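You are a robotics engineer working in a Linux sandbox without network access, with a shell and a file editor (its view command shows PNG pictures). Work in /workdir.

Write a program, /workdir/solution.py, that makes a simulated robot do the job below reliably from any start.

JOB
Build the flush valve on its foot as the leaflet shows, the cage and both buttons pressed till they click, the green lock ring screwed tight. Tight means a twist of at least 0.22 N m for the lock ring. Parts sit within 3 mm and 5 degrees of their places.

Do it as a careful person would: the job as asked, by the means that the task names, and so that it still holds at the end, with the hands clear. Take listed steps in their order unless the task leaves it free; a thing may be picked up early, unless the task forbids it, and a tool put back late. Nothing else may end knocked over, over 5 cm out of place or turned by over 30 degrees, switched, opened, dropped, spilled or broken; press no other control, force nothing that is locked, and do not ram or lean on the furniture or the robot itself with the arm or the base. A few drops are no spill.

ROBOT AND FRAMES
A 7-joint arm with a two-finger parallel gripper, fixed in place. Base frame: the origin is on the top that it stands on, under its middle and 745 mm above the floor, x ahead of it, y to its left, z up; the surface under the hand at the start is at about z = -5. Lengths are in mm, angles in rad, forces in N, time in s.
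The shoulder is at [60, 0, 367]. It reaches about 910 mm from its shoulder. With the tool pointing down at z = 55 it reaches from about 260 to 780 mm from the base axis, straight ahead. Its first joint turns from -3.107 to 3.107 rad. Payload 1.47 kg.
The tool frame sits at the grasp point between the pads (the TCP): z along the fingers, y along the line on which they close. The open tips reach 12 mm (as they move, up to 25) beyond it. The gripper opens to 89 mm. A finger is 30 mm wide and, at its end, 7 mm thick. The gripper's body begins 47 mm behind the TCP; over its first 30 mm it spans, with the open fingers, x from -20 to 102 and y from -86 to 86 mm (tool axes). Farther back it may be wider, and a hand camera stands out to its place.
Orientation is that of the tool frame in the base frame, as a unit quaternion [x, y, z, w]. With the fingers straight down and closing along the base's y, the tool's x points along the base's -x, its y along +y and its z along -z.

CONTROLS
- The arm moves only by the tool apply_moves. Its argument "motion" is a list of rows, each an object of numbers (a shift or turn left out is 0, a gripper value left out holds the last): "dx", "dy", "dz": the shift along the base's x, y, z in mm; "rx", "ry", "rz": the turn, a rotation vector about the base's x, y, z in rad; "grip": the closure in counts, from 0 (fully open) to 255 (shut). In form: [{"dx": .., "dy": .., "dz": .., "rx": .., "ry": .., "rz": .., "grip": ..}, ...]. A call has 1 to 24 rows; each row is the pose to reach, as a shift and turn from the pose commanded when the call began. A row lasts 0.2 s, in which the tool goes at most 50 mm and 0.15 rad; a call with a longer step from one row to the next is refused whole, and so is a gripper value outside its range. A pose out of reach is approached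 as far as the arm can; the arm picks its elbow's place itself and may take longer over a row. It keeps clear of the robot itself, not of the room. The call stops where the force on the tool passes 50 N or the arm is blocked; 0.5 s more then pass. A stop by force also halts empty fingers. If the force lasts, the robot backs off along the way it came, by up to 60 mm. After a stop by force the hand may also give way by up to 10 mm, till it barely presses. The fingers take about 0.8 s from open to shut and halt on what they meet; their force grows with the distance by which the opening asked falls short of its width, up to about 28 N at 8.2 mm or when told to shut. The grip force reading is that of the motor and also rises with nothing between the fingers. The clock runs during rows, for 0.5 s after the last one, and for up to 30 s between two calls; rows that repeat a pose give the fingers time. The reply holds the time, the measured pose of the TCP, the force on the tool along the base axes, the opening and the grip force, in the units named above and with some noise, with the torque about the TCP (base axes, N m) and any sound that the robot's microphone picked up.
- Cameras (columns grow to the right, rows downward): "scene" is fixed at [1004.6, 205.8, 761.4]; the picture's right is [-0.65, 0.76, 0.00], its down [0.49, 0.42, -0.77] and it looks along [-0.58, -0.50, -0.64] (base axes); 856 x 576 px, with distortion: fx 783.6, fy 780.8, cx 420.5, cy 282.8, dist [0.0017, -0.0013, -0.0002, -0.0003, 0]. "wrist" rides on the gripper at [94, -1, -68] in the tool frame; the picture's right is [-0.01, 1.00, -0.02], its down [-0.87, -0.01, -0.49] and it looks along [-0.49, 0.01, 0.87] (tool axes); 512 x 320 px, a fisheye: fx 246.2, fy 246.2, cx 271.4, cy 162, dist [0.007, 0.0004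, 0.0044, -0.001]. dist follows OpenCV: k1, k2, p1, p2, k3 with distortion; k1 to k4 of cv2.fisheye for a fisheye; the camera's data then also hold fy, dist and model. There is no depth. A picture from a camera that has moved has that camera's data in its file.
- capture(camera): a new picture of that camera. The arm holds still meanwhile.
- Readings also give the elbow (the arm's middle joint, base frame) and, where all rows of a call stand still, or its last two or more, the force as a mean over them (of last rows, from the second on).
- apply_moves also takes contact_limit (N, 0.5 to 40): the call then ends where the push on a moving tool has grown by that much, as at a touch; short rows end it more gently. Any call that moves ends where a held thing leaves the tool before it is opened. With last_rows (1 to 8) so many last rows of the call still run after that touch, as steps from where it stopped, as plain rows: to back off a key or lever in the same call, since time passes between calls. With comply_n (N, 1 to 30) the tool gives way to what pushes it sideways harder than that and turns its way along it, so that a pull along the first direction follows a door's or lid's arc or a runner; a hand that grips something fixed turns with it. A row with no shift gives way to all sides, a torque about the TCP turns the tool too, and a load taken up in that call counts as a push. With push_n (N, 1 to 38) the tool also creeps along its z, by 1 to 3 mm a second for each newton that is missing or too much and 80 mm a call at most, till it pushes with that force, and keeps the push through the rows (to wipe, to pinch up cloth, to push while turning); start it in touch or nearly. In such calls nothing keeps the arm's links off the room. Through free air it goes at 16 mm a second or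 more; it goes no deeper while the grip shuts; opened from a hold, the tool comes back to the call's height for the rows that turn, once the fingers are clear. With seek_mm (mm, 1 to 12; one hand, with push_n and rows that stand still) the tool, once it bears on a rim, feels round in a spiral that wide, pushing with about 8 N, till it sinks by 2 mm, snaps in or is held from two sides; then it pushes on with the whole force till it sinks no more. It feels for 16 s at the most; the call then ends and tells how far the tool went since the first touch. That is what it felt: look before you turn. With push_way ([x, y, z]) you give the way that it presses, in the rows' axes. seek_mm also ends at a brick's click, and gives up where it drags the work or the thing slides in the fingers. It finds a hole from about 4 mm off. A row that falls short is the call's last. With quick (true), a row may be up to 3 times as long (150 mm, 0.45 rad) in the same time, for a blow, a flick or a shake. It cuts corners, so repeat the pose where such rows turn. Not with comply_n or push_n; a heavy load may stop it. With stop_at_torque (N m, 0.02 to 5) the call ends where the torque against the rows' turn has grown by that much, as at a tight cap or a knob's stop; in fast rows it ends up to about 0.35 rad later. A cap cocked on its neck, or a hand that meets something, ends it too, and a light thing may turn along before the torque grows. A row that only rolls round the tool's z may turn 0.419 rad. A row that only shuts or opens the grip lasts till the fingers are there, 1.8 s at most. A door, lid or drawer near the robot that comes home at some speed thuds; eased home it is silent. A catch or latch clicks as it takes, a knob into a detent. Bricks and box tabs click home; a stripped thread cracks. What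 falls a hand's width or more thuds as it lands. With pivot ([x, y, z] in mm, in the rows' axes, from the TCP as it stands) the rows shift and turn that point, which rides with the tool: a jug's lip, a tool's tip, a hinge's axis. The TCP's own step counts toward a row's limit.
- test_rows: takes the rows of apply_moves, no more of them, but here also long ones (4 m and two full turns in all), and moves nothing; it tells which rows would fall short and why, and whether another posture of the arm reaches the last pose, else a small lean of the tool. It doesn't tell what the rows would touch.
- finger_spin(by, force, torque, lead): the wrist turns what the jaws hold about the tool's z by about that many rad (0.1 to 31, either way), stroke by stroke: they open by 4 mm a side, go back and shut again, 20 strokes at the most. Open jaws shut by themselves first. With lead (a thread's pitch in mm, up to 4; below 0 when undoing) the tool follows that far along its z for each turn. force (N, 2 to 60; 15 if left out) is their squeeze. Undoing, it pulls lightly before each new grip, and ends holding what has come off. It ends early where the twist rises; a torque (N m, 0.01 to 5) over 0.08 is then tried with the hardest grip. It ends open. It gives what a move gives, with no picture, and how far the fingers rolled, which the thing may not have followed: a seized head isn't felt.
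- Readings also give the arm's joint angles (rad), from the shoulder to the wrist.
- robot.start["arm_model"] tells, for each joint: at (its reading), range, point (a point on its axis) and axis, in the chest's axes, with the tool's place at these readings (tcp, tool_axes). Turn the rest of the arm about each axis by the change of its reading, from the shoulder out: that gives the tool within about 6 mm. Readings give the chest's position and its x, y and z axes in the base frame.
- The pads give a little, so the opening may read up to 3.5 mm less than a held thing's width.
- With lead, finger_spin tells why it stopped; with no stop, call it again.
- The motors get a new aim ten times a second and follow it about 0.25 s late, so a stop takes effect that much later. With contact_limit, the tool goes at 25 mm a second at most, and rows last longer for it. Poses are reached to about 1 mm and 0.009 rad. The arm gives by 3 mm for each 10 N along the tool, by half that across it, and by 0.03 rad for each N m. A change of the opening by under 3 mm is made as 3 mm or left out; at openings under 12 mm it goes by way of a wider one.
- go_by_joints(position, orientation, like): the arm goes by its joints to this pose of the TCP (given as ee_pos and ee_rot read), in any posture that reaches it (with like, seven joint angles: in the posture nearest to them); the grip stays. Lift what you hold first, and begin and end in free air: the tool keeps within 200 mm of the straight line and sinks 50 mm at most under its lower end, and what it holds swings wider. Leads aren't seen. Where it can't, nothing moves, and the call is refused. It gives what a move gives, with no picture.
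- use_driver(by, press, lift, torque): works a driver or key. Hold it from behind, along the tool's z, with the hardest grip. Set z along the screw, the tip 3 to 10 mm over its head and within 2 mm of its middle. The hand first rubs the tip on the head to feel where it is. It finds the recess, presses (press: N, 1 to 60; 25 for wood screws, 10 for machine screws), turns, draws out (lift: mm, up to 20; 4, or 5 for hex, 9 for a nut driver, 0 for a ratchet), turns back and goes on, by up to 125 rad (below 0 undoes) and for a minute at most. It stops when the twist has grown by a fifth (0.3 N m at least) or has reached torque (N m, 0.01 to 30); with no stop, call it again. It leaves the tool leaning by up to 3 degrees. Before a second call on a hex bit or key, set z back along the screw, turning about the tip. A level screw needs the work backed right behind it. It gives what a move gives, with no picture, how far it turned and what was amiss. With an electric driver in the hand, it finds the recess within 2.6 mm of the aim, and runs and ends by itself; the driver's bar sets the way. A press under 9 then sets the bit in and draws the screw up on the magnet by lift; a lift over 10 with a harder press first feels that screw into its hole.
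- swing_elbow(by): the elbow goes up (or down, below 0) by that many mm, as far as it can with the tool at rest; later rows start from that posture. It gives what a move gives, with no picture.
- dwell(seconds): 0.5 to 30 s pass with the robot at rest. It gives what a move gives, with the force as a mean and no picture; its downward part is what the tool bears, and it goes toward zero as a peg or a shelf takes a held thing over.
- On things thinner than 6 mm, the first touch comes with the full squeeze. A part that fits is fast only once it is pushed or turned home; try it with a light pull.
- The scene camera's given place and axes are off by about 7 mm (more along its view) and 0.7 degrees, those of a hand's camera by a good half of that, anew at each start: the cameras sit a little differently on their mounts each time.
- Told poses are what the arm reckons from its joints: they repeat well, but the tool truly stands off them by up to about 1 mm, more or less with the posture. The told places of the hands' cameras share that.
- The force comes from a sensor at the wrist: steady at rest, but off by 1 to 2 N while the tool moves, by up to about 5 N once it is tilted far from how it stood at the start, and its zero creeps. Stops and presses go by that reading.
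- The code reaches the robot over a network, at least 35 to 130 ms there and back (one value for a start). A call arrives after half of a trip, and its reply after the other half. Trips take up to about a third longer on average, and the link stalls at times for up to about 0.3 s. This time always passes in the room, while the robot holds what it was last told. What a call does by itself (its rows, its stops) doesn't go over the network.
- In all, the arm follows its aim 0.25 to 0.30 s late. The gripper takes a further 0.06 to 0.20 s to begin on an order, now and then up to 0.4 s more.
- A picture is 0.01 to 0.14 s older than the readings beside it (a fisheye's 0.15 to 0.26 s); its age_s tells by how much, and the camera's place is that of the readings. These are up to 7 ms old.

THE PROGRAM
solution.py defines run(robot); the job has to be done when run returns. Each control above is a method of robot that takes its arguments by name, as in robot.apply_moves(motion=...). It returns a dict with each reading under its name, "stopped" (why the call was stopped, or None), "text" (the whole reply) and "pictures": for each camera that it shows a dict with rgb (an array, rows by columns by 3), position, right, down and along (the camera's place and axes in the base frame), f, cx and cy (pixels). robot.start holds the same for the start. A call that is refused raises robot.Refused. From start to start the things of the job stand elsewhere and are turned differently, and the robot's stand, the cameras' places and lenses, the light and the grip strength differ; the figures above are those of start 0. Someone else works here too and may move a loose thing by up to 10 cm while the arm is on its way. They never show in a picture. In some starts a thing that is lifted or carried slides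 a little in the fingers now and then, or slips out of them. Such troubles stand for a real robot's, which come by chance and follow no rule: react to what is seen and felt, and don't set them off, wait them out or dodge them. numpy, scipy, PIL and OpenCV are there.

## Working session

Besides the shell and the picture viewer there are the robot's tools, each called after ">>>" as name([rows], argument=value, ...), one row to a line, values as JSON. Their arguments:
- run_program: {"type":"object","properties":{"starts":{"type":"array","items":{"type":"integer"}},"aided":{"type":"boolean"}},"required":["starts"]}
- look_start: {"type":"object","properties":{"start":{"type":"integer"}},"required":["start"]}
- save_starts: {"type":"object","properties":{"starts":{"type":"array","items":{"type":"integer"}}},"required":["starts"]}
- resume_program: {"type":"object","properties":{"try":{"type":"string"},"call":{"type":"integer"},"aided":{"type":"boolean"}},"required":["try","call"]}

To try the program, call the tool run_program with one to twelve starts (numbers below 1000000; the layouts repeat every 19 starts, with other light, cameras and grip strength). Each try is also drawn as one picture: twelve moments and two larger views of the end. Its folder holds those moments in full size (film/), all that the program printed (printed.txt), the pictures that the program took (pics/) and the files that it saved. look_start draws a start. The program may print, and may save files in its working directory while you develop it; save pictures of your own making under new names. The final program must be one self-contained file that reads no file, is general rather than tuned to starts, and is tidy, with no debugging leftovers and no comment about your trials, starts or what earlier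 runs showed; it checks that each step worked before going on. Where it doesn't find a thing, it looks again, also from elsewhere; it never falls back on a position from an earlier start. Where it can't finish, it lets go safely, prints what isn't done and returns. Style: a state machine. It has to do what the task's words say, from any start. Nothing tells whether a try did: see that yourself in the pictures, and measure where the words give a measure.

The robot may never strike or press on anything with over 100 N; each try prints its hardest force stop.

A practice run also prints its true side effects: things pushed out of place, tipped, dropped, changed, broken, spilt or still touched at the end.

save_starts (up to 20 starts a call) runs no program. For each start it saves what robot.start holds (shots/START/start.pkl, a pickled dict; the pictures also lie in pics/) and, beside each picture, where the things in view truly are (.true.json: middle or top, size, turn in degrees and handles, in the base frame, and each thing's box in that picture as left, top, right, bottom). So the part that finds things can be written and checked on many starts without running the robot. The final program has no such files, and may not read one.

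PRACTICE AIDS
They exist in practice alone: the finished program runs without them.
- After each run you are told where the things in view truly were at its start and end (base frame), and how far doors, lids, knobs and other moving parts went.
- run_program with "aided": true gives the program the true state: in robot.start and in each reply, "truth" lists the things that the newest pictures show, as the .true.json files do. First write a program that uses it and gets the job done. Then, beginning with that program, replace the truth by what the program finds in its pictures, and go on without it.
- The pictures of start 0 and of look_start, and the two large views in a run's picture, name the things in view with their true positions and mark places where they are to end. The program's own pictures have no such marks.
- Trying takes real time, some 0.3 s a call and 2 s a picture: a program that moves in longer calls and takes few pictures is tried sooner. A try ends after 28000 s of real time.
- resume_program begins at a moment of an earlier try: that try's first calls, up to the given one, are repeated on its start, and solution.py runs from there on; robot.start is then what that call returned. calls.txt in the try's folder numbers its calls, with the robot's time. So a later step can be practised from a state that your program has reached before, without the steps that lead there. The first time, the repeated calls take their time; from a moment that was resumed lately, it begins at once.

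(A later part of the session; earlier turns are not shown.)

View /workdir/v/a.png

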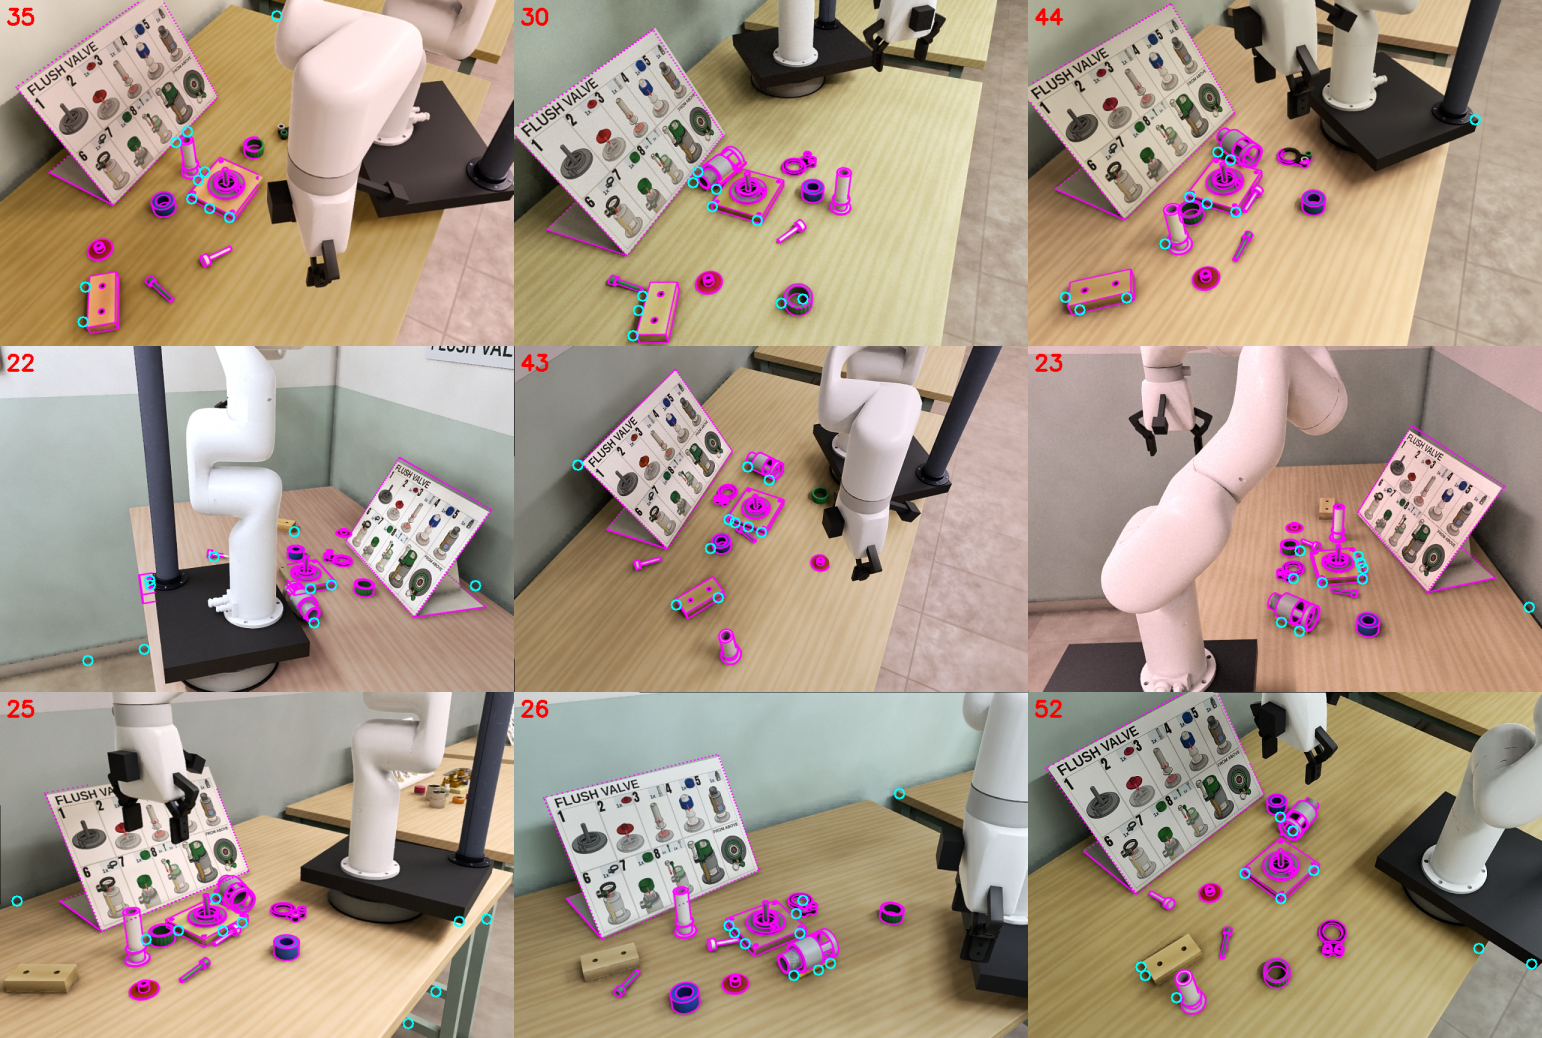

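```bash
cd /workdir && ls -la . src dev && wc -l src/* dev/*.py
```

```text
.:
total 44
drwxr-xr-x  9 agent agent 4096 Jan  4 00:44 .
drwxr-xr-x 22 root  root  4096 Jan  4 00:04 ..
drwxr-xr-x  3 agent agent 4096 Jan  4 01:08 dev
drwxr-xr-x  2 agent agent 4096 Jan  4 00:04 pics
drwxr-xr-x  8 agent agent 4096 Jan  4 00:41 runs
drwxr-xr-x 62 agent agent 4096 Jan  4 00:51 shots
-rw-r--r--  1 agent agent 1021 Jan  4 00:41 solution.py
drwxr-xr-x  2 agent agent 4096 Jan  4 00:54 src
drwxr-xr-x  3 agent agent 4096 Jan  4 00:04 start0
drwxr-xr-x  2 agent agent 4096 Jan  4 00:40 v

dev:
total 60
drwxr-xr-x 3 agent agent 4096 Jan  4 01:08 .
drwxr-xr-x 9 agent agent 4096 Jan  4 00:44 ..
drwxr-xr-x 2 agent agent 4096 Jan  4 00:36 __pycache__
-rw-r--r-- 1 agent agent 4986 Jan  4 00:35 base.py
-rw-r--r-- 1 agent agent 2059 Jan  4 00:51 col.py
-rw-r--r-- 1 agent agent 6079 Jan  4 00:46 dims.py
-rw-r--r-- 1 agent agent  409 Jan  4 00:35 feet.py
-rw-r--r-- 1 agent agent 1817 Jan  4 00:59 lib.py
-rw-r--r-- 1 agent agent 2119 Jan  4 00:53 ped.py
-rw-r--r-- 1 agent agent  684 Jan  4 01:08 t_all.py
-rw-r--r-- 1 agent agent 1262 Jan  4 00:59 t_scene.py
-rw-r--r-- 1 agent agent 1031 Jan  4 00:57 t_view.py
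-rw-r--r-- 1 agent agent  702 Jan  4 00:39 viz.py

src:
total 56
drwxr-xr-x 2 agent agent 4096 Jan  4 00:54 .
drwxr-xr-x 9 agent agent 4096 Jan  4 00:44 ..
-rw-r--r-- 1 agent agent 1970 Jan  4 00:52 10_geometry.py
-rw-r--r-- 1 agent agent 5209 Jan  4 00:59 20_shapes.py
-rw-r--r-- 1 agent agent 3680 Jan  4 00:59 25_parts.py
-rw-r--r-- 1 agent agent 2842 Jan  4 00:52 27_body.py
-rw-r--r-- 1 agent agent 9279 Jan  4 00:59 30_view.py
-rw-r--r-- 1 agent agent 7330 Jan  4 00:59 35_fit.py
-rw-r--r-- 1 agent agent 6173 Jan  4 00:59 40_world.py
   89 src/10_geometry.py
  112 src/20_shapes.py
   70 src/25_parts.py
   61 src/27_body.py
  172 src/30_view.py
  136 src/35_fit.py
  130 src/40_world.py
   88 dev/base.py
   29 dev/col.py
   76 dev/dims.py
    0 dev/feet.py
   31 dev/lib.py
   29 dev/ped.py
   11 dev/t_all.py
   24 dev/t_scene.py
   15 dev/t_view.py
   16 dev/viz.py
 1089 total
```

```bash
cd /workdir && cat src/10_geometry.py src/20_shapes.py src/25_parts.py
```

```text
import functools
import itertools
from collections import namedtuple

import cv2
import numpy as np
from numpy.linalg import inv, norm
from scipy.spatial.transform import Rotation

# ---------------------------------------------------------------- geometry

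UP = np.array([0.0, 0.0, 1.0])


def unit(v):
    v = np.asarray(v, float)
    return v / (norm(v, axis=-1, keepdims=True) + 1e-12)


def rot(vector):
    return cv2.Rodrigues(np.asarray(vector, float))[0]


def rotvec(matrix):
    return Rotation.from_matrix(matrix).as_rotvec()


def pose(position=(0, 0, 0), axes=None):
    frame = np.eye(4)
    frame[:3, 3] = position
    if axes is not None:
        frame[:3, :3] = axes
    return frame


def apply(frame, points):
    return np.asarray(points, float) @ frame[:3, :3].T + frame[:3, 3]


def shifted(frame, shift):
    return pose(shift) @ frame


def twist(step):
    """The frame made by a shift (first three numbers) and a turn (last three)."""
    return pose(step[:3], rot(step[3:]))


def spin(angle):
    return pose(axes=rot(UP * angle))


def level(angle):
    return np.array([np.cos(angle), np.sin(angle), 0.0])


def heading(vector):
    return np.arctan2(vector[1], vector[0])


def wrap(angle):
    return (angle + np.pi) % (2 * np.pi) - np.pi


def circle(count):
    return np.arange(count) * 2 * np.pi / count


def between(a, b, share):
    """The frame that share of the way from a to b."""
    turn = rotvec(b[:3, :3] @ a[:3, :3].T)
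    return pose(a[:3, 3] + share * (b[:3, 3] - a[:3, 3]), rot(share * turn) @ a[:3, :3])


def apart(a, b):
    """Distance and angle between two frames."""
    return norm(a[:3, 3] - b[:3, 3]), norm(rotvec(b[:3, :3] @ a[:3, :3].T))


def turn_onto(a, b):
    """The least rotation that takes direction a to direction b."""
    axis = np.cross(a, b)
    return rot(unit(axis) * np.arctan2(norm(axis), np.dot(a, b)))


def ramp(value, low, high):
    return np.clip((value - low) / (high - low), 0, 1)


# ------------------------------------------------------------------ shapes

def stations(low, high, gap=2.5):
    count = max(1, int((high - low) / gap + 0.13))
    return low + (np.arange(count) + 0.5) * (high - low) / count


class Round:
    """A cylinder or tube along z."""

    def __init__(self, colour, radius, z0, z1, bore=0.0, at=(0, 0)):
        self.colour, self.radius, self.z0, self.z1, self.bore = colour, radius, z0, z1, bore
        self.at = np.array([*at, 0.0])

    def hit(self, eye, rays, shrink):
        """How far each ray runs before it meets the solid."""
        eye = eye - self.at
        a = rays[:, 0] ** 2 + rays[:, 1] ** 2 + 1e-12
        middle = -(rays[:, :2] @ eye[:2]) / a
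        miss = eye[:2] @ eye[:2] - a * middle ** 2
        outer = np.sqrt(np.maximum((self.radius - shrink) ** 2 - miss, 0) / a)
        t0 = (self.z0 + shrink - eye[2]) / (rays[:, 2] + 1e-12)
        t1 = (self.z1 - shrink - eye[2]) / (rays[:, 2] + 1e-12)
        near = np.maximum(np.minimum(t0, t1), middle - outer)
        far = np.minimum(np.maximum(t0, t1), middle + outer)
        if self.bore:
            inner = np.sqrt(np.maximum((self.bore + shrink) ** 2 - miss, 0) / a)
            near = np.where(abs(near - middle) < inner, middle + inner, near)
        return np.where((near < far) & (far > 0), near, np.inf)

    def edges(self, eye):
        """Points on the rims and on the outline seen from eye, with their tangents."""
        for radius in filter(None, (self.radius, self.bore)):
            angle = circle(int(12 + 2 * radius + 0.37))
            out = np.c_[np.cos(angle), np.sin(angle), 0 * angle]
            for z in (self.z0, self.z1):
                yield self.at + radius * out + z * UP, np.c_[-out[:, 1], out[:, 0], 0 * angle]
        toward = (eye - self.at)[:2]
        spread = np.arccos(min(1.0, self.radius / (norm(toward) + 1e-9)))
        z = stations(self.z0, self.z1)[:, None]
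        for side in (-spread, spread):
            yield self.at + self.radius * level(heading(toward) + side) + z * UP, 0 * z + UP

    def distance(self, points):
        r = np.hypot(points[..., 0] - self.at[0], points[..., 1] - self.at[1]) - self.radius
        z = np.maximum(self.z0 - points[..., 2], points[..., 2] - self.z1)
        return np.hypot(np.maximum(r, 0), np.maximum(z, 0)) + np.minimum(np.maximum(r, z), 0)


class Block:
    """A box, given by its spans along the axes of a frame."""

    def __init__(self, colour, x, y, z, frame=None):
        self.colour = colour
        self.low, self.high = np.array([x, y, z], float).T
        self.frame = np.eye(4) if frame is None else frame
        self.back = inv(self.frame)

    def hit(self, eye, rays, shrink):
        eye, rays = apply(self.back, eye), rays @ self.frame[:3, :3] + 1e-12
        t0, t1 = (self.low + shrink - eye) / rays, (self.high - shrink - eye) / rays
        near, far = np.minimum(t0, t1).max(1), np.maximum(t0, t1).min(1)
        return np.where((near < far) & (far > 0), near, np.inf)

    def edges(self, eye):
        for axis in range(3):
            length = self.high[axis] - self.low[axis]
            run = stations(self.low[axis], self.high[axis], max(2.5, length / 40))
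            others = [i for i in range(3) if i != axis]
            corners = list(itertools.product(*zip(self.low[others], self.high[others])))
            points = np.zeros((4 * len(run), 3))
            points[:, axis] = np.tile(run, 4)
            points[:, others] = np.repeat(corners, len(run), 0)
            yield apply(self.frame, points), 0 * points + self.frame[:3, axis]

    def distance(self, points):
        points = apply(self.back, points)
        out = np.maximum(self.low - points, points - self.high)
        return norm(np.maximum(out, 0), axis=-1) + np.minimum(out.max(-1), 0)


class Shape:
    """A rigid thing made of coloured solids."""

    def __init__(self, *solids):
        self.solids = solids
        points = self.edges(np.array([1e3, 0, 0]))[0]
        self.low, self.high = points.min(0), points.max(0)
        self.middle = (self.low + self.high) / 2
        self.span = norm(points - self.middle, axis=1).max()

    def edges(self, eye):
        points, tangents = zip(*(edge for solid in self.solids for edge in solid.edges(eye)))
        return np.concatenate(points), np.concatenate(tangents)

    def hits(self, frame, eye, rays, shrink=0.0):
        """Ray lengths to each solid (rows), with the shape placed at frame."""
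        eye, rays = (eye - frame[:3, 3]) @ frame[:3, :3], rays @ frame[:3, :3]
        return np.array([solid.hit(eye, rays, shrink) for solid in self.solids])

    def outline(self, frame, eye):
        """Edge points and tangents (own frame), and how plainly each shows from eye."""
        points, tangents = self.edges(apply(inv(frame), eye))
        sight = apply(frame, points) - eye
        behind = self.hits(frame, eye, unit(sight), 0.1).min(0) - norm(sight, axis=1)
        return points, tangents, (behind > 0) * np.where(behind > 2.5, 1.0, 0.55)

    def distance(self, frame, points):
        points = (points - frame[:3, 3]) @ frame[:3, :3]
        return np.min([solid.distance(points) for solid in self.solids], axis=0)


# A part's origin is in its underside; z is its axis and x points to its notch, rib or sockets.
SOCKETS = {"full flush button": (44.0, -11.5), "half flush button": (44.0, 11.5)}
SHAPES = {
    "foot": Shape(
        Block("wood", (-59, 59), (-63, 63), (0, 18)),
        Round("grey", 39.5, 18, 23.5, 24), Round("grey", 25, 23.5, 32, 20.4),
        Round("black", 24, 18, 23.5), Round("grey", 5.15, 23.5, 71.7),
        Block("grey", (30.7, 38.7), (3.5, 6.7), (23.5, 35)),
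        Block("grey", (30.7, 38.7), (-6.7, -3.5), (23.5, 35)),
        *[Round("grey", 3.8, 17, 18.3, at=(x, y)) for x in (-50.2, 50.2) for y in (-54.2, 54.2)]),
    "valve seal": Shape(Round("red", 24, 0, 2.6, 5.5), Round("red", 8.7, 2.6, 15, 5.5)),
    "overflow tube": Shape(
        Round("white", 22, 0.5, 3, 9.3), Round("white", 14, 3, 104, 9.3),
        Round("white", 18, 26, 28.5)),
    "float": Shape(Round("blue", 24, 1, 27, 14.7)),
    "valve cage": Shape(
        Round("grey", 28.8, 0, 11.7, 25.7), Round("grey", 29, 37.9, 79.3, 26),
        Round("grey", 28.5, 76, 79, 16), Round("grey", 18.5, 79.3, 108, 14.9),
        Block("yellow", (28, 35.4), (-2.5, 2.5), (0, 89)),
        *[Block("grey", (26, 28), (-7.3, 7.3), (11.7, 37.9), spin(a)) for a in circle(4)]),
    "button bracket": Shape(
        Round("black", 27, 0, 8, 19.7), Block("black", (23, 48), (-15, 15), (0, 7.9)),
        *[Round("black", 8.1, 0, 12.5, at=at) for at in SOCKETS.values()],
        Round("white", 8.2, 12.5, 20, 5.8, SOCKETS["full flush button"]),
        Round("green", 8.2, 12.5, 20, 5.8, SOCKETS["half flush button"])),
    "lock ring": Shape(Round("green", 24.5, 0.3, 23.5, 19.6)),
    "full flush button": Shape(Round("white", 4, 0.3, 52.2), Round("white", 10.9, 52.2, 63)),
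    "half flush button": Shape(Round("green", 4, 0.3, 52.2), Round("green", 7.8, 52.2, 63.2)),
    "button stand": Shape(
        Block("wood", (-50, 50), (-24, 24), (0, 26)),
        *[Round("hole", 5, 25, 26.3, at=(x, 0)) for x in (-25, 25)]),
}
PAGE = pose(axes=rot([0, -np.pi / 6, 0]))
SHAPES["leaflet"] = Shape(Block("white", (-1.5, 0), (-210, 210), (0, 306), PAGE),
                          Block("white", (-193, -1), (-210, 210), (0, 1)))
# The coloured patches of the leaflet's drawings: colour, place across and up the page.
PRINT = [("red", -55, 261), ("red", -80, 202), ("blue", 107, 261), ("blue", 81, 215),
         ("green", -55, 129), ("green", 81, 100), ("green", -81, 72)]
PEDESTAL = Shape(
    Block("black", (-140, 141), (-131, 221), (74, 100)), Round("grey", 117, -10, 74),
    Round("white", 64, 100, 430, at=(60, 0)), Round("black", 40, 100, 1200, at=(-100, 170)))


def lying(height, rise, roll=0.0):
    """A part on its side, with its axis rising by that angle toward +x."""
    return pose(height * UP, rot([0, np.pi / 2 - rise, 0])) @ spin(roll)


# How a thing is looked for: its colour, the radius of a patch of it, and its ways to rest.
Look = namedtuple("Look", "colour size rests")
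STANDING = np.eye(4)
LOOKS = {
    "foot": Look("grey", 36, [STANDING]),
    "valve seal": Look("red", 22, [STANDING]),
    "float": Look("blue", 24, [STANDING, lying(24, 0)]),
    "lock ring": Look("green", 26, [STANDING, lying(25, 0)]),
    "valve cage": Look("grey", 36, [lying(29, 0), STANDING]),
    "overflow tube": Look("white", 22, [STANDING, lying(22, -0.08)]),
    "button bracket": Look("black", 28, [STANDING]),
    "half flush button": Look("green", 14, [lying(4, 0.08)]),
    "full flush button": Look("white", 14, [lying(4, 0.135)]),
    "button stand": Look("hole", 7, [STANDING]),
}
KEYED = ("foot", "valve cage", "button bracket", "button stand")


def upright(frame):
    return frame[2, 2] > 0.8
```

```bash
cd /workdir && cat src/27_body.py src/30_view.py src/35_fit.py
```

```text
# --------------------------------------------------------- the robot's body

WIDE = 88.9
SHOULDER = np.array([60.0, 0.0, 367.0])


def tip_length(opening):
    """How far the finger tips stand beyond the TCP."""
    return float(np.interp(opening, [0, 19, 33, 47, 61, 75, WIDE],
                           [24.8, 25.6, 25.0, 23.5, 21.1, 17.6, 12.4]))


def hand_shape(opening):
    half, tip = opening / 2, tip_length(opening)
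    fingers = [Block("black", x, y, z, spin(side)) for side in (0, np.pi) for x, y, z in (
        ((-16, 16), (half, half + 7), (tip - 42, tip)),
        ((-10, 10), (half + 7, half + 15), (tip - 50, tip - 7)),
        ((-15, 15), (half / 2 + 4, half + 24), (-50, tip - 42)))]
    return Shape(*fingers)


def rod(start, end, radius):
    frame = pose(start, turn_onto(UP, unit(end - start + 1e-3)))
    return Shape(Round("white", radius, -0.8 * radius, norm(end - start) + 0.8 * radius)), frame


class Kinematics:
    def __init__(self, start):
        model = start["arm_model"]
        chest = np.array(start["chest position"], float)
        self.rest = np.array(model["at"])
        self.low, self.high = np.array(model["range"]).T
        self.points, self.axes = chest + model["point"], unit(model["axis"])
        self.tool = pose(chest + model["tcp"], np.array(model["tool_axes"]).T)
        self.skew = [np.cross(np.eye(3), axis) for axis in self.axes]

    def forward(self, joints):
        """Tool frames, joint points and joint axes for rows of joint angles."""
        joints = np.atleast_2d(joints)
        frames = np.tile(np.eye(4), (len(joints), 1, 1))
        turn, shift, points, axes = frames[:, :3, :3], frames[:, :3, 3], [], []
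        for j, skew in enumerate(self.skew):
            points.append(turn @ self.points[j] + shift)
            axes.append(turn @ self.axes[j])
            angle = (joints[:, j] - self.rest[j])[:, None, None]
            turn = turn @ (np.eye(3) + np.sin(angle) * skew + (1 - np.cos(angle)) * (skew @ skew))
            shift = points[-1] - turn @ self.points[j]
        frames[:, :3, :3], frames[:, :3, 3] = turn, shift
        return frames @ self.tool, np.stack(points, 1), np.stack(axes, 1)

    def silhouette(self, joints):
        """Generous stand-ins for the arm, to blank it out of the scene picture."""
        (tool,), (p,), (a,) = self.forward(joints)
        hand = Shape(Block("white", (-62, 42), (-60, 60), (-160, -40)),
                     Block("black", (-24, 24), (-95, 95), (-90, 32)),
                     Block("black", (30, 120), (-22, 22), (-130, -55)))
        return [rod(p[1], p[2], 85), rod(p[1] - 45 * a[1], p[1] + 60 * a[1], 75),
                rod(p[3] - 60 * a[3], p[3] + 60 * a[3], 70), rod(p[4] - 300 * a[4], p[4], 70),
                rod(p[5], p[6] - 105 * a[6], 65), rod(p[6] - 105 * a[6], p[6], 52), (hand, tool)]


# ------------------------------------------------------------------ vision

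def camera_frame(picture):
    u, _, v = np.linalg.svd(np.c_[picture["right"], picture["down"], picture["along"]])
    return pose(picture["position"], u @ v)


class Mount:
    """How far a camera truly sits from its told place."""

    def __init__(self):
        self.error = np.zeros(6)


class View:
    """One picture with its camera; hiders are the robot's own (shape, frame) pairs."""

    def __init__(self, picture, mount, hiders=()):
        self.rgb = np.asarray(picture["rgb"], np.float32)
        self.told, self.mount, self.hiders = camera_frame(picture), mount, list(hiders)
        self.focal = np.array([picture["f"], picture.get("fy", picture["f"])])
        self.centre = np.array([picture["cx"], picture["cy"]])
        self.fisheye = picture.get("model") == "fisheye"
        self.dist = np.array(picture.get("dist", np.zeros(5)), float)
        self.size = np.array(self.rgb.shape[1::-1])
        self.masks = {}
        opponent = np.array([[0.3, 0.5, 0.2], [1.0, -1.0, 0.0], [0.5, 0.5, -1.0]], np.float32)
        self.tones = cv2.GaussianBlur(self.rgb, (0, 0), 0.6) @ opponent.T

    @property
    def frame(self):
        return self.told @ twist(self.mount.error)

    def project(self, points, frame=None):
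        frame = self.frame if frame is None else frame
        local = (np.asarray(points, float) - frame[:3, 3]) @ frame[:3, :3]
        x, y, z = np.moveaxis(local, -1, 0)
        k = self.dist
        if self.fisheye:
            r = np.hypot(x, y) + 1e-9
            angle = np.arctan2(r, z)
            gain = angle * np.polyval([*k[3::-1], 1], np.minimum(angle, 1.3) ** 2) / r
            u, v = x * gain, y * gain
        else:
            x, y = x / np.maximum(z, 1), y / np.maximum(z, 1)
            r2 = np.minimum(x * x + y * y, 2)
            gain = np.polyval([k[4], k[1], k[0], 1], r2)
            u = x * gain + 2 * k[2] * x * y + k[3] * (r2 + 2 * x * x)
            v = y * gain + 2 * k[3] * x * y + k[2] * (r2 + 2 * y * y)
        return np.stack([u, v], -1) * self.focal + self.centre

    def rays(self, pixels):
        flat = ((np.asarray(pixels, float) - self.centre) / self.focal).reshape(-1, 1, 2)
        undo = cv2.fisheye.undistortPoints if self.fisheye else cv2.undistortPoints
        flat = undo(flat, np.eye(3), self.dist)[:, 0]
        return unit(np.c_[flat, np.ones(len(flat))]) @ self.frame[:3, :3].T

    def on_level(self, pixels, z):
        """Where the rays of these pixels reach height z."""
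        eye, rays = self.frame[:3, 3], self.rays(pixels)
        return eye + rays * ((z - eye[2]) / np.minimum(rays[:, 2], -1e-3))[:, None]

    def inside(self, pixels, margin=3):
        good = ((pixels > margin) & (pixels < self.size - 1 - margin)).all(-1)
        if self.fisheye:
            good &= norm((pixels - self.centre) / self.focal, axis=-1) < 1.0
        return good

    def shows(self, points, others=()):
        """Which points lie in the picture and are hidden by nothing that is known."""
        eye = self.frame[:3, 3]
        reach, rays = norm(points - eye, axis=1), unit(points - eye)
        good = self.inside(self.project(points))
        for shape, frame in (*others, *self.hiders):
            good[good] = shape.hits(frame, eye, rays[good], -0.5).min(0) > reach[good] - 2
        return good

    def outline(self, shape, frame, others=()):
        """Like Shape.outline, without what is hidden or outside the picture."""
        points, tangents, plain = shape.outline(frame, self.frame[:3, 3])
        plain[plain > 0] *= self.shows(apply(frame, points[plain > 0]), others)
        return points, tangents, plain

    def find_edges(self, points, tangents, reach):
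        """For each model point: the likeliest picture edge across it, its normal and weight."""
        pixels = self.project(points)
        along = unit(self.project(points + 0.2 * tangents) - pixels)
        normal = along[:, ::-1] * [1, -1]
        offsets = np.arange(-reach - 1, reach + 1.1, 0.5)
        grid = pixels[:, None] + offsets[:, None] * normal[:, None]
        profile = sum(cv2.remap(self.tones, (grid + s * along[:, None]).astype(np.float32), None,
                                cv2.INTER_CUBIC, borderMode=cv2.BORDER_REPLICATE)
                      for s in (-1.2, 0, 1.2)) / 3
        slope = norm(profile[:, 2:] - profile[:, :-2], axis=2)
        before, peak, after = slope[:, :-2], slope[:, 1:-1], slope[:, 2:]
        floor = 3.0 + 0.02 * profile[:, 2:-2, 0]
        merit = np.sqrt(ramp(peak / floor, 1, 7)) * (peak >= before) * (peak > after)
        best = np.arange(len(points)), (merit * np.exp(-(offsets[2:-2] / reach) ** 2)).argmax(1)
        bend = np.minimum(before[best] - 2 * peak[best] + after[best], -1e-6)
        offset = offsets[2:-2][best[1]] + np.clip((before[best] - after[best]) / bend, -1, 1) / 4
        return pixels + offset[:, None] * normal, normal, merit[best]

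    def colours(self):
        """How much each pixel looks like each of the parts' colours, from 0 to 1."""
        rgb = cv2.GaussianBlur(self.rgb, (0, 0), 0.8)
        light, logs = rgb.mean(2), np.log(rgb + 8)
        red, blue = logs[..., 0] - logs[..., 1], logs[..., 2] - logs[..., 1]
        tint, warmth = np.dstack([red, blue]), red - blue
        rows, columns = np.mgrid[2:self.size[1]:6, 2:self.size[0]:6].reshape(2, -1)
        spots = self.on_level(np.c_[columns, rows], 0)
        lit = light[rows, columns] > 70
        near = lit & (norm(spots - SHOULDER * [1, 1, 0], axis=1) < 900) & (spots[:, 0] > 0)
        tints, warmths = tint[rows, columns], warmth[rows, columns]
        near = near if near.sum() > 200 else np.ones_like(near)
        wood = near & (warmths >= np.percentile(warmths[near], 85) * 0.72 - 1e-3)
        table = np.median(tints[wood], 0)
        pale = lit & (warmths < 0.5 * (table[0] - table[1])) & (norm(tints, axis=1) < 0.18)
        white = np.median(tints[pale], 0) if pale.sum() > 150 else 0.12 * table
        paleness = (table - tint) @ (table - white) / max(norm(table - white) ** 2, 0.01)
        shade = light / np.median(light[rows, columns][wood])
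        bare = (ramp(-abs(paleness), -0.85, -0.6) * (shade > 0.6)).astype(np.float32)
        sheen = cv2.blur(bare * paleness, (91, 91)) / (cv2.blur(bare, (91, 91)) + 0.05)
        paleness = (paleness - sheen) / np.maximum(1 - sheen, 0.6)
        red, blue = red - white[0], blue - white[1]
        maps = {"red": ramp(red + np.minimum(blue, 0) / 3, 0.42, 0.62),
                "blue": ramp(blue - red, 0.2, 0.45) * ramp(blue, -0.05, 0.1),
                "green": ramp(-red, 0.06, 0.22) * ramp(-blue, -0.05, 0.1),
                "yellow": ramp(table[1] - white[1] - blue, 0.3, 0.6) * ramp(shade, 0.15, 0.3)}
        plain = 1 - np.maximum.reduce([maps[name] for name in ("red", "blue", "green")])
        neutral = ramp(paleness, 0.3, 0.65) * plain
        maps["yellow"] *= plain
        maps["black"] = plain * np.maximum(ramp(-shade, -0.5, -0.28),
                                           neutral * ramp(-shade, -0.8, -0.55))
        maps["grey"] = np.maximum(neutral, 0.5 * plain * ramp(-shade, -0.35, -0.2))
        maps["white"] = np.maximum(neutral * ramp(shade, 0.35, 0.7),
                                   ramp(paleness, 0.15, 0.4) * ramp(shade, 1.15, 1.3) * plain)
        around = cv2.morphologyEx(light, cv2.MORPH_CLOSE, np.ones((21, 21)))
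        maps["hole"] = ramp(1 - light / (around + 1), 0.15, 0.4) * ramp(around, 50, 80)
        return {name: value.astype(np.float32) for name, value in maps.items()}

    def grain(self):
        """The edge direction at each pixel, as a doubled angle, scaled by the edge's strength."""
        dx = cv2.Sobel(self.tones, cv2.CV_32F, 1, 0) / 8
        dy = cv2.Sobel(self.tones, cv2.CV_32F, 0, 1) / 8
        field = np.dstack([(dx * dx - dy * dy).sum(2), (2 * dx * dy).sum(2)])
        field = cv2.GaussianBlur(field, (0, 0), 0.8)
        strength = np.sqrt(norm(field, axis=2)) / (2.5 + 0.015 * self.tones[..., 0])
        return (unit(field) * ramp(strength, 0.6, 2)[..., None]).astype(np.float32)

    def covered(self, others):
        """Which pixels show the robot or one of these known things."""
        eye, key = self.frame[:3, 3], self.frame.tobytes()
        if key not in self.masks:
            rows, columns = np.mgrid[0:self.size[1]:2, 0:self.size[0]:2]
            self.masks = {key: self.rays(np.dstack([columns, rows]) + 0.5).reshape(*rows.shape, 3)}
        rays = self.masks[key]
        total = np.zeros(rays.shape[:2], bool)
        for shape, frame in (*others, *self.hiders):
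            key = shape, frame.tobytes()
            if key not in self.masks:
                toward = apply(frame, shape.middle) - eye
                gap = toward @ toward - (shape.span + 4) ** 2
                mask = rays @ toward > (np.sqrt(gap) if gap > 0 else -np.inf)
                hits = shape.hits(frame, eye, rays[mask], -2.0)
                mask[mask] = np.isfinite(hits[[s.colour != "wood" for s in shape.solids]]).any(0)
                self.masks[key] = mask
            total |= self.masks[key]
        return cv2.resize(total.astype(np.float32), tuple(self.size))


class Fit:
    """A shape to be fitted to views; slack is how freely it may shift and turn in axes."""

    def __init__(self, shape, frame, views, slack, axes=None, others=()):
        self.shape, self.frame, self.views, self.others = shape, frame, views, others
        self.slack = np.array(slack, float) + 1e-5
        self.axes = np.eye(3) if axes is None else axes
        self.moved = np.zeros(6)
        self.support = self.seen = 0.0

    @property
    def pivot(self):
        return apply(self.frame, self.shape.middle * UP)

    def move(self, step):
        self.moved += step
        about = pose(self.pivot, self.axes)
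        self.frame = about @ twist(step) @ inv(about) @ self.frame


def refine(fits, reaches=(5, 4, 3, 2, 2), mount=None):
    """Pull the shapes' edges onto the pictures' edges; a given mount is corrected along."""
    slack = np.concatenate([[5, 5, 6, 0.012, 0.012, 0.012]] + [fit.slack for fit in fits])
    for reach in reaches:
        rows, gaps, weights = [], [], []
        for number, fit in enumerate(fits, 1):
            fit.seen = agreed = 0.0
            for view in fit.views:
                points, tangents, plain = view.outline(fit.shape, fit.frame, fit.others)
                shown = plain > 0
                if shown.sum() < 6:
                    continue
                points = apply(fit.frame, points[shown])
                edge, normal, merit = view.find_edges(
                    points, tangents[shown] @ fit.frame[:3, :3].T, reach)
                pixels = view.project(points + np.eye(4, 3, -1)[:, None] * 0.01)
                slope = ((pixels[1:] - pixels[0]) * normal).sum(2).T / 0.01
                row = np.zeros((len(points), len(slack)))
                row[:, 6 * number:6 * number + 6] = np.c_[
                    slope @ fit.axes, np.cross(points - fit.pivot, slope) @ fit.axes]
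                if view.mount is mount:
                    eye, axes = view.frame[:3, 3], view.frame[:3, :3]
                    row[:, :6] = -np.c_[slope @ axes, np.cross(points - eye, slope) @ axes]
                rows.append(row)
                gaps.append(((edge - pixels[0]) * normal).sum(1))
                weights.append((merit * plain[shown]) ** 2)
                fit.seen += (plain ** 2).sum()
                agreed += (plain[shown] ** 2 * merit * (abs(gaps[-1]) < 1.2)).sum()
            fit.support = agreed / max(fit.seen, 10)
        if not rows:
            return
        rows, gaps, weights = map(np.concatenate, (rows, gaps, weights))
        moved = np.concatenate([mount.error if mount else np.zeros(6)] + [f.moved for f in fits])
        step = np.zeros(len(slack))
        for scale in (1.0, 0.5, 0.3):
            trust = weights / (1 + ((gaps - rows @ step) / (scale * reach)) ** 2)
            step = np.linalg.solve(rows.T @ (rows * trust[:, None]) + np.diag(slack ** -2.0),
                                   rows.T @ (gaps * trust) - moved / slack ** 2)
        if mount:
            mount.error = mount.error + step[:6]
        for fit, part in zip(fits, step[6:].reshape(-1, 6)):
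            fit.move(part)


def match(view, shape, frames, reach, others=()):
    """Slide the shape's colours and edges, in each of frames, over the picture by up to
    reach mm. Gives the best likeness (1 at most) and that frame, shifted on its level."""
    eye, middle = view.frame[:3, 3], apply(frames[0], shape.middle)
    pixel = view.project(middle)
    if not view.inside(pixel, -15):
        return 0.0, frames[0]
    scale = view.focal[0] / max(norm(middle - eye), 2 * shape.span)
    stride = max(1.0, shape.span * scale / 24)
    half, slide = int(1.2 * shape.span * scale / stride) + 5, int(reach * scale / stride) + 1
    steps = np.arange(-half - slide, half + slide + 1) * stride
    grid = (np.dstack(np.meshgrid(steps, steps)) + pixel).astype(np.float32)
    rays = view.rays(grid[slide:-slide, slide:-slide])

    def cut(image):
        return cv2.remap(image, grid, None, cv2.INTER_LINEAR)

    def overlap(image, stencil):
        return cv2.matchTemplate(image, stencil.astype(np.float32), cv2.TM_CCORR)

    free = (1 - cut(view.covered(others))) * view.inside(grid, 0)
    names = sorted({solid.colour for solid in shape.solids} - {"wood"})
    labels = np.array([[*names, "wood"].index(solid.colour) for solid in shape.solids])
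    maps = [cut(view.colours[name]) * free for name in names]
    grain = cut(cv2.GaussianBlur(view.grain, (0, 0), 0.7 * stride)) * (0.9 + 0.3 * stride)
    grain = (grain * (free / np.maximum(norm(grain, axis=2), 1))[..., None]).astype(np.float32)
    best = 0.0, frames[0]
    for frame in frames:
        hits = shape.hits(frame, eye, rays)
        drawn = np.where(np.isfinite(hits.min(0)), labels[hits.argmin(0)], len(names))
        drawn = drawn.reshape(2 * half + 1, -1)
        body = (drawn < len(names)).astype(np.uint8)
        halo = cv2.dilate(body, np.ones((7, 7))) - cv2.dilate(body, np.ones((3, 3)))
        areas = np.array([overlap(free, drawn == i).clip(0.1) for i in range(len(names))])
        filled = np.array([overlap(image, drawn == i) for i, image in enumerate(maps)])
        fill = (filled * areas ** -0.4).sum(0) / (areas ** 0.6).sum(0)
        spill = overlap(maps[areas.sum((1, 2)).argmax()], halo) / (overlap(free, halo) + 1)

        points, tangents, plain = shape.outline(frame, eye)
        points, tangents, plain = points[plain > 0], tangents[plain > 0], plain[plain > 0]
        spots, ahead = view.project(apply(frame, [points, points + 0.2 * tangents]))
        angle = 2 * heading((ahead - spots).T)
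        columns, rows = ((spots - pixel) / stride + half).round().clip(0, 2 * half).astype(int).T
        lines = np.zeros((*drawn.shape, 3))
        lines[rows, columns] = np.c_[-np.cos(angle), -np.sin(angle), 1 + 0 * angle] * plain[:, None]
        edges = overlap(grain, lines[..., :2]) / (overlap(free, lines[..., 2]) + 3)

        likeness = np.sqrt(np.maximum(fill - 0.6 * spill, 0) * ramp(edges, 0, 0.85)
                           * ramp(areas.sum(0) / (body.sum() + 1), 0.05, 0.8))
        row, column = np.unravel_index(likeness.argmax(), likeness.shape)
        if likeness[row, column] > best[0]:
            spot = view.on_level(pixel + stride * (np.array([column, row]) - slide), middle[2])[0]
            best = float(likeness[row, column]), shifted(frame, spot - middle)
    return best


def blobs(view, colour, size, z, count, others=()):
    """Pixels of the plainest patches of a colour, of about that radius in mm at height z."""
    steps = np.arange(-950, 950, size / 2.5)
    spots = np.dstack(np.meshgrid(steps[steps > -350], steps, z)) + SHOULDER * [1, 1, 0]
    pixels = view.project(spots).astype(np.float32)
    image = cv2.blur(view.colours[colour] * (1 - view.covered(others)), (3, 3))
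    chart = cv2.remap(image, pixels, None, cv2.INTER_LINEAR, borderMode=cv2.BORDER_REPLICATE)
    chart = cv2.GaussianBlur(chart, (0, 0), 1.5)
    around = np.sort([np.roll(chart, (7 * level(angle)[:2]).round().astype(int), (0, 1))
                      for angle in circle(10)], axis=0)
    patch = chart - around[3:9].mean(0)
    peaks = (patch >= cv2.dilate(patch, np.ones((7, 7)))) & (patch > 0.1) & view.inside(pixels)
    peaks &= norm(spots - SHOULDER, axis=2) < 1000
    return pixels[peaks][np.argsort(-patch[peaks])[:count]]
```

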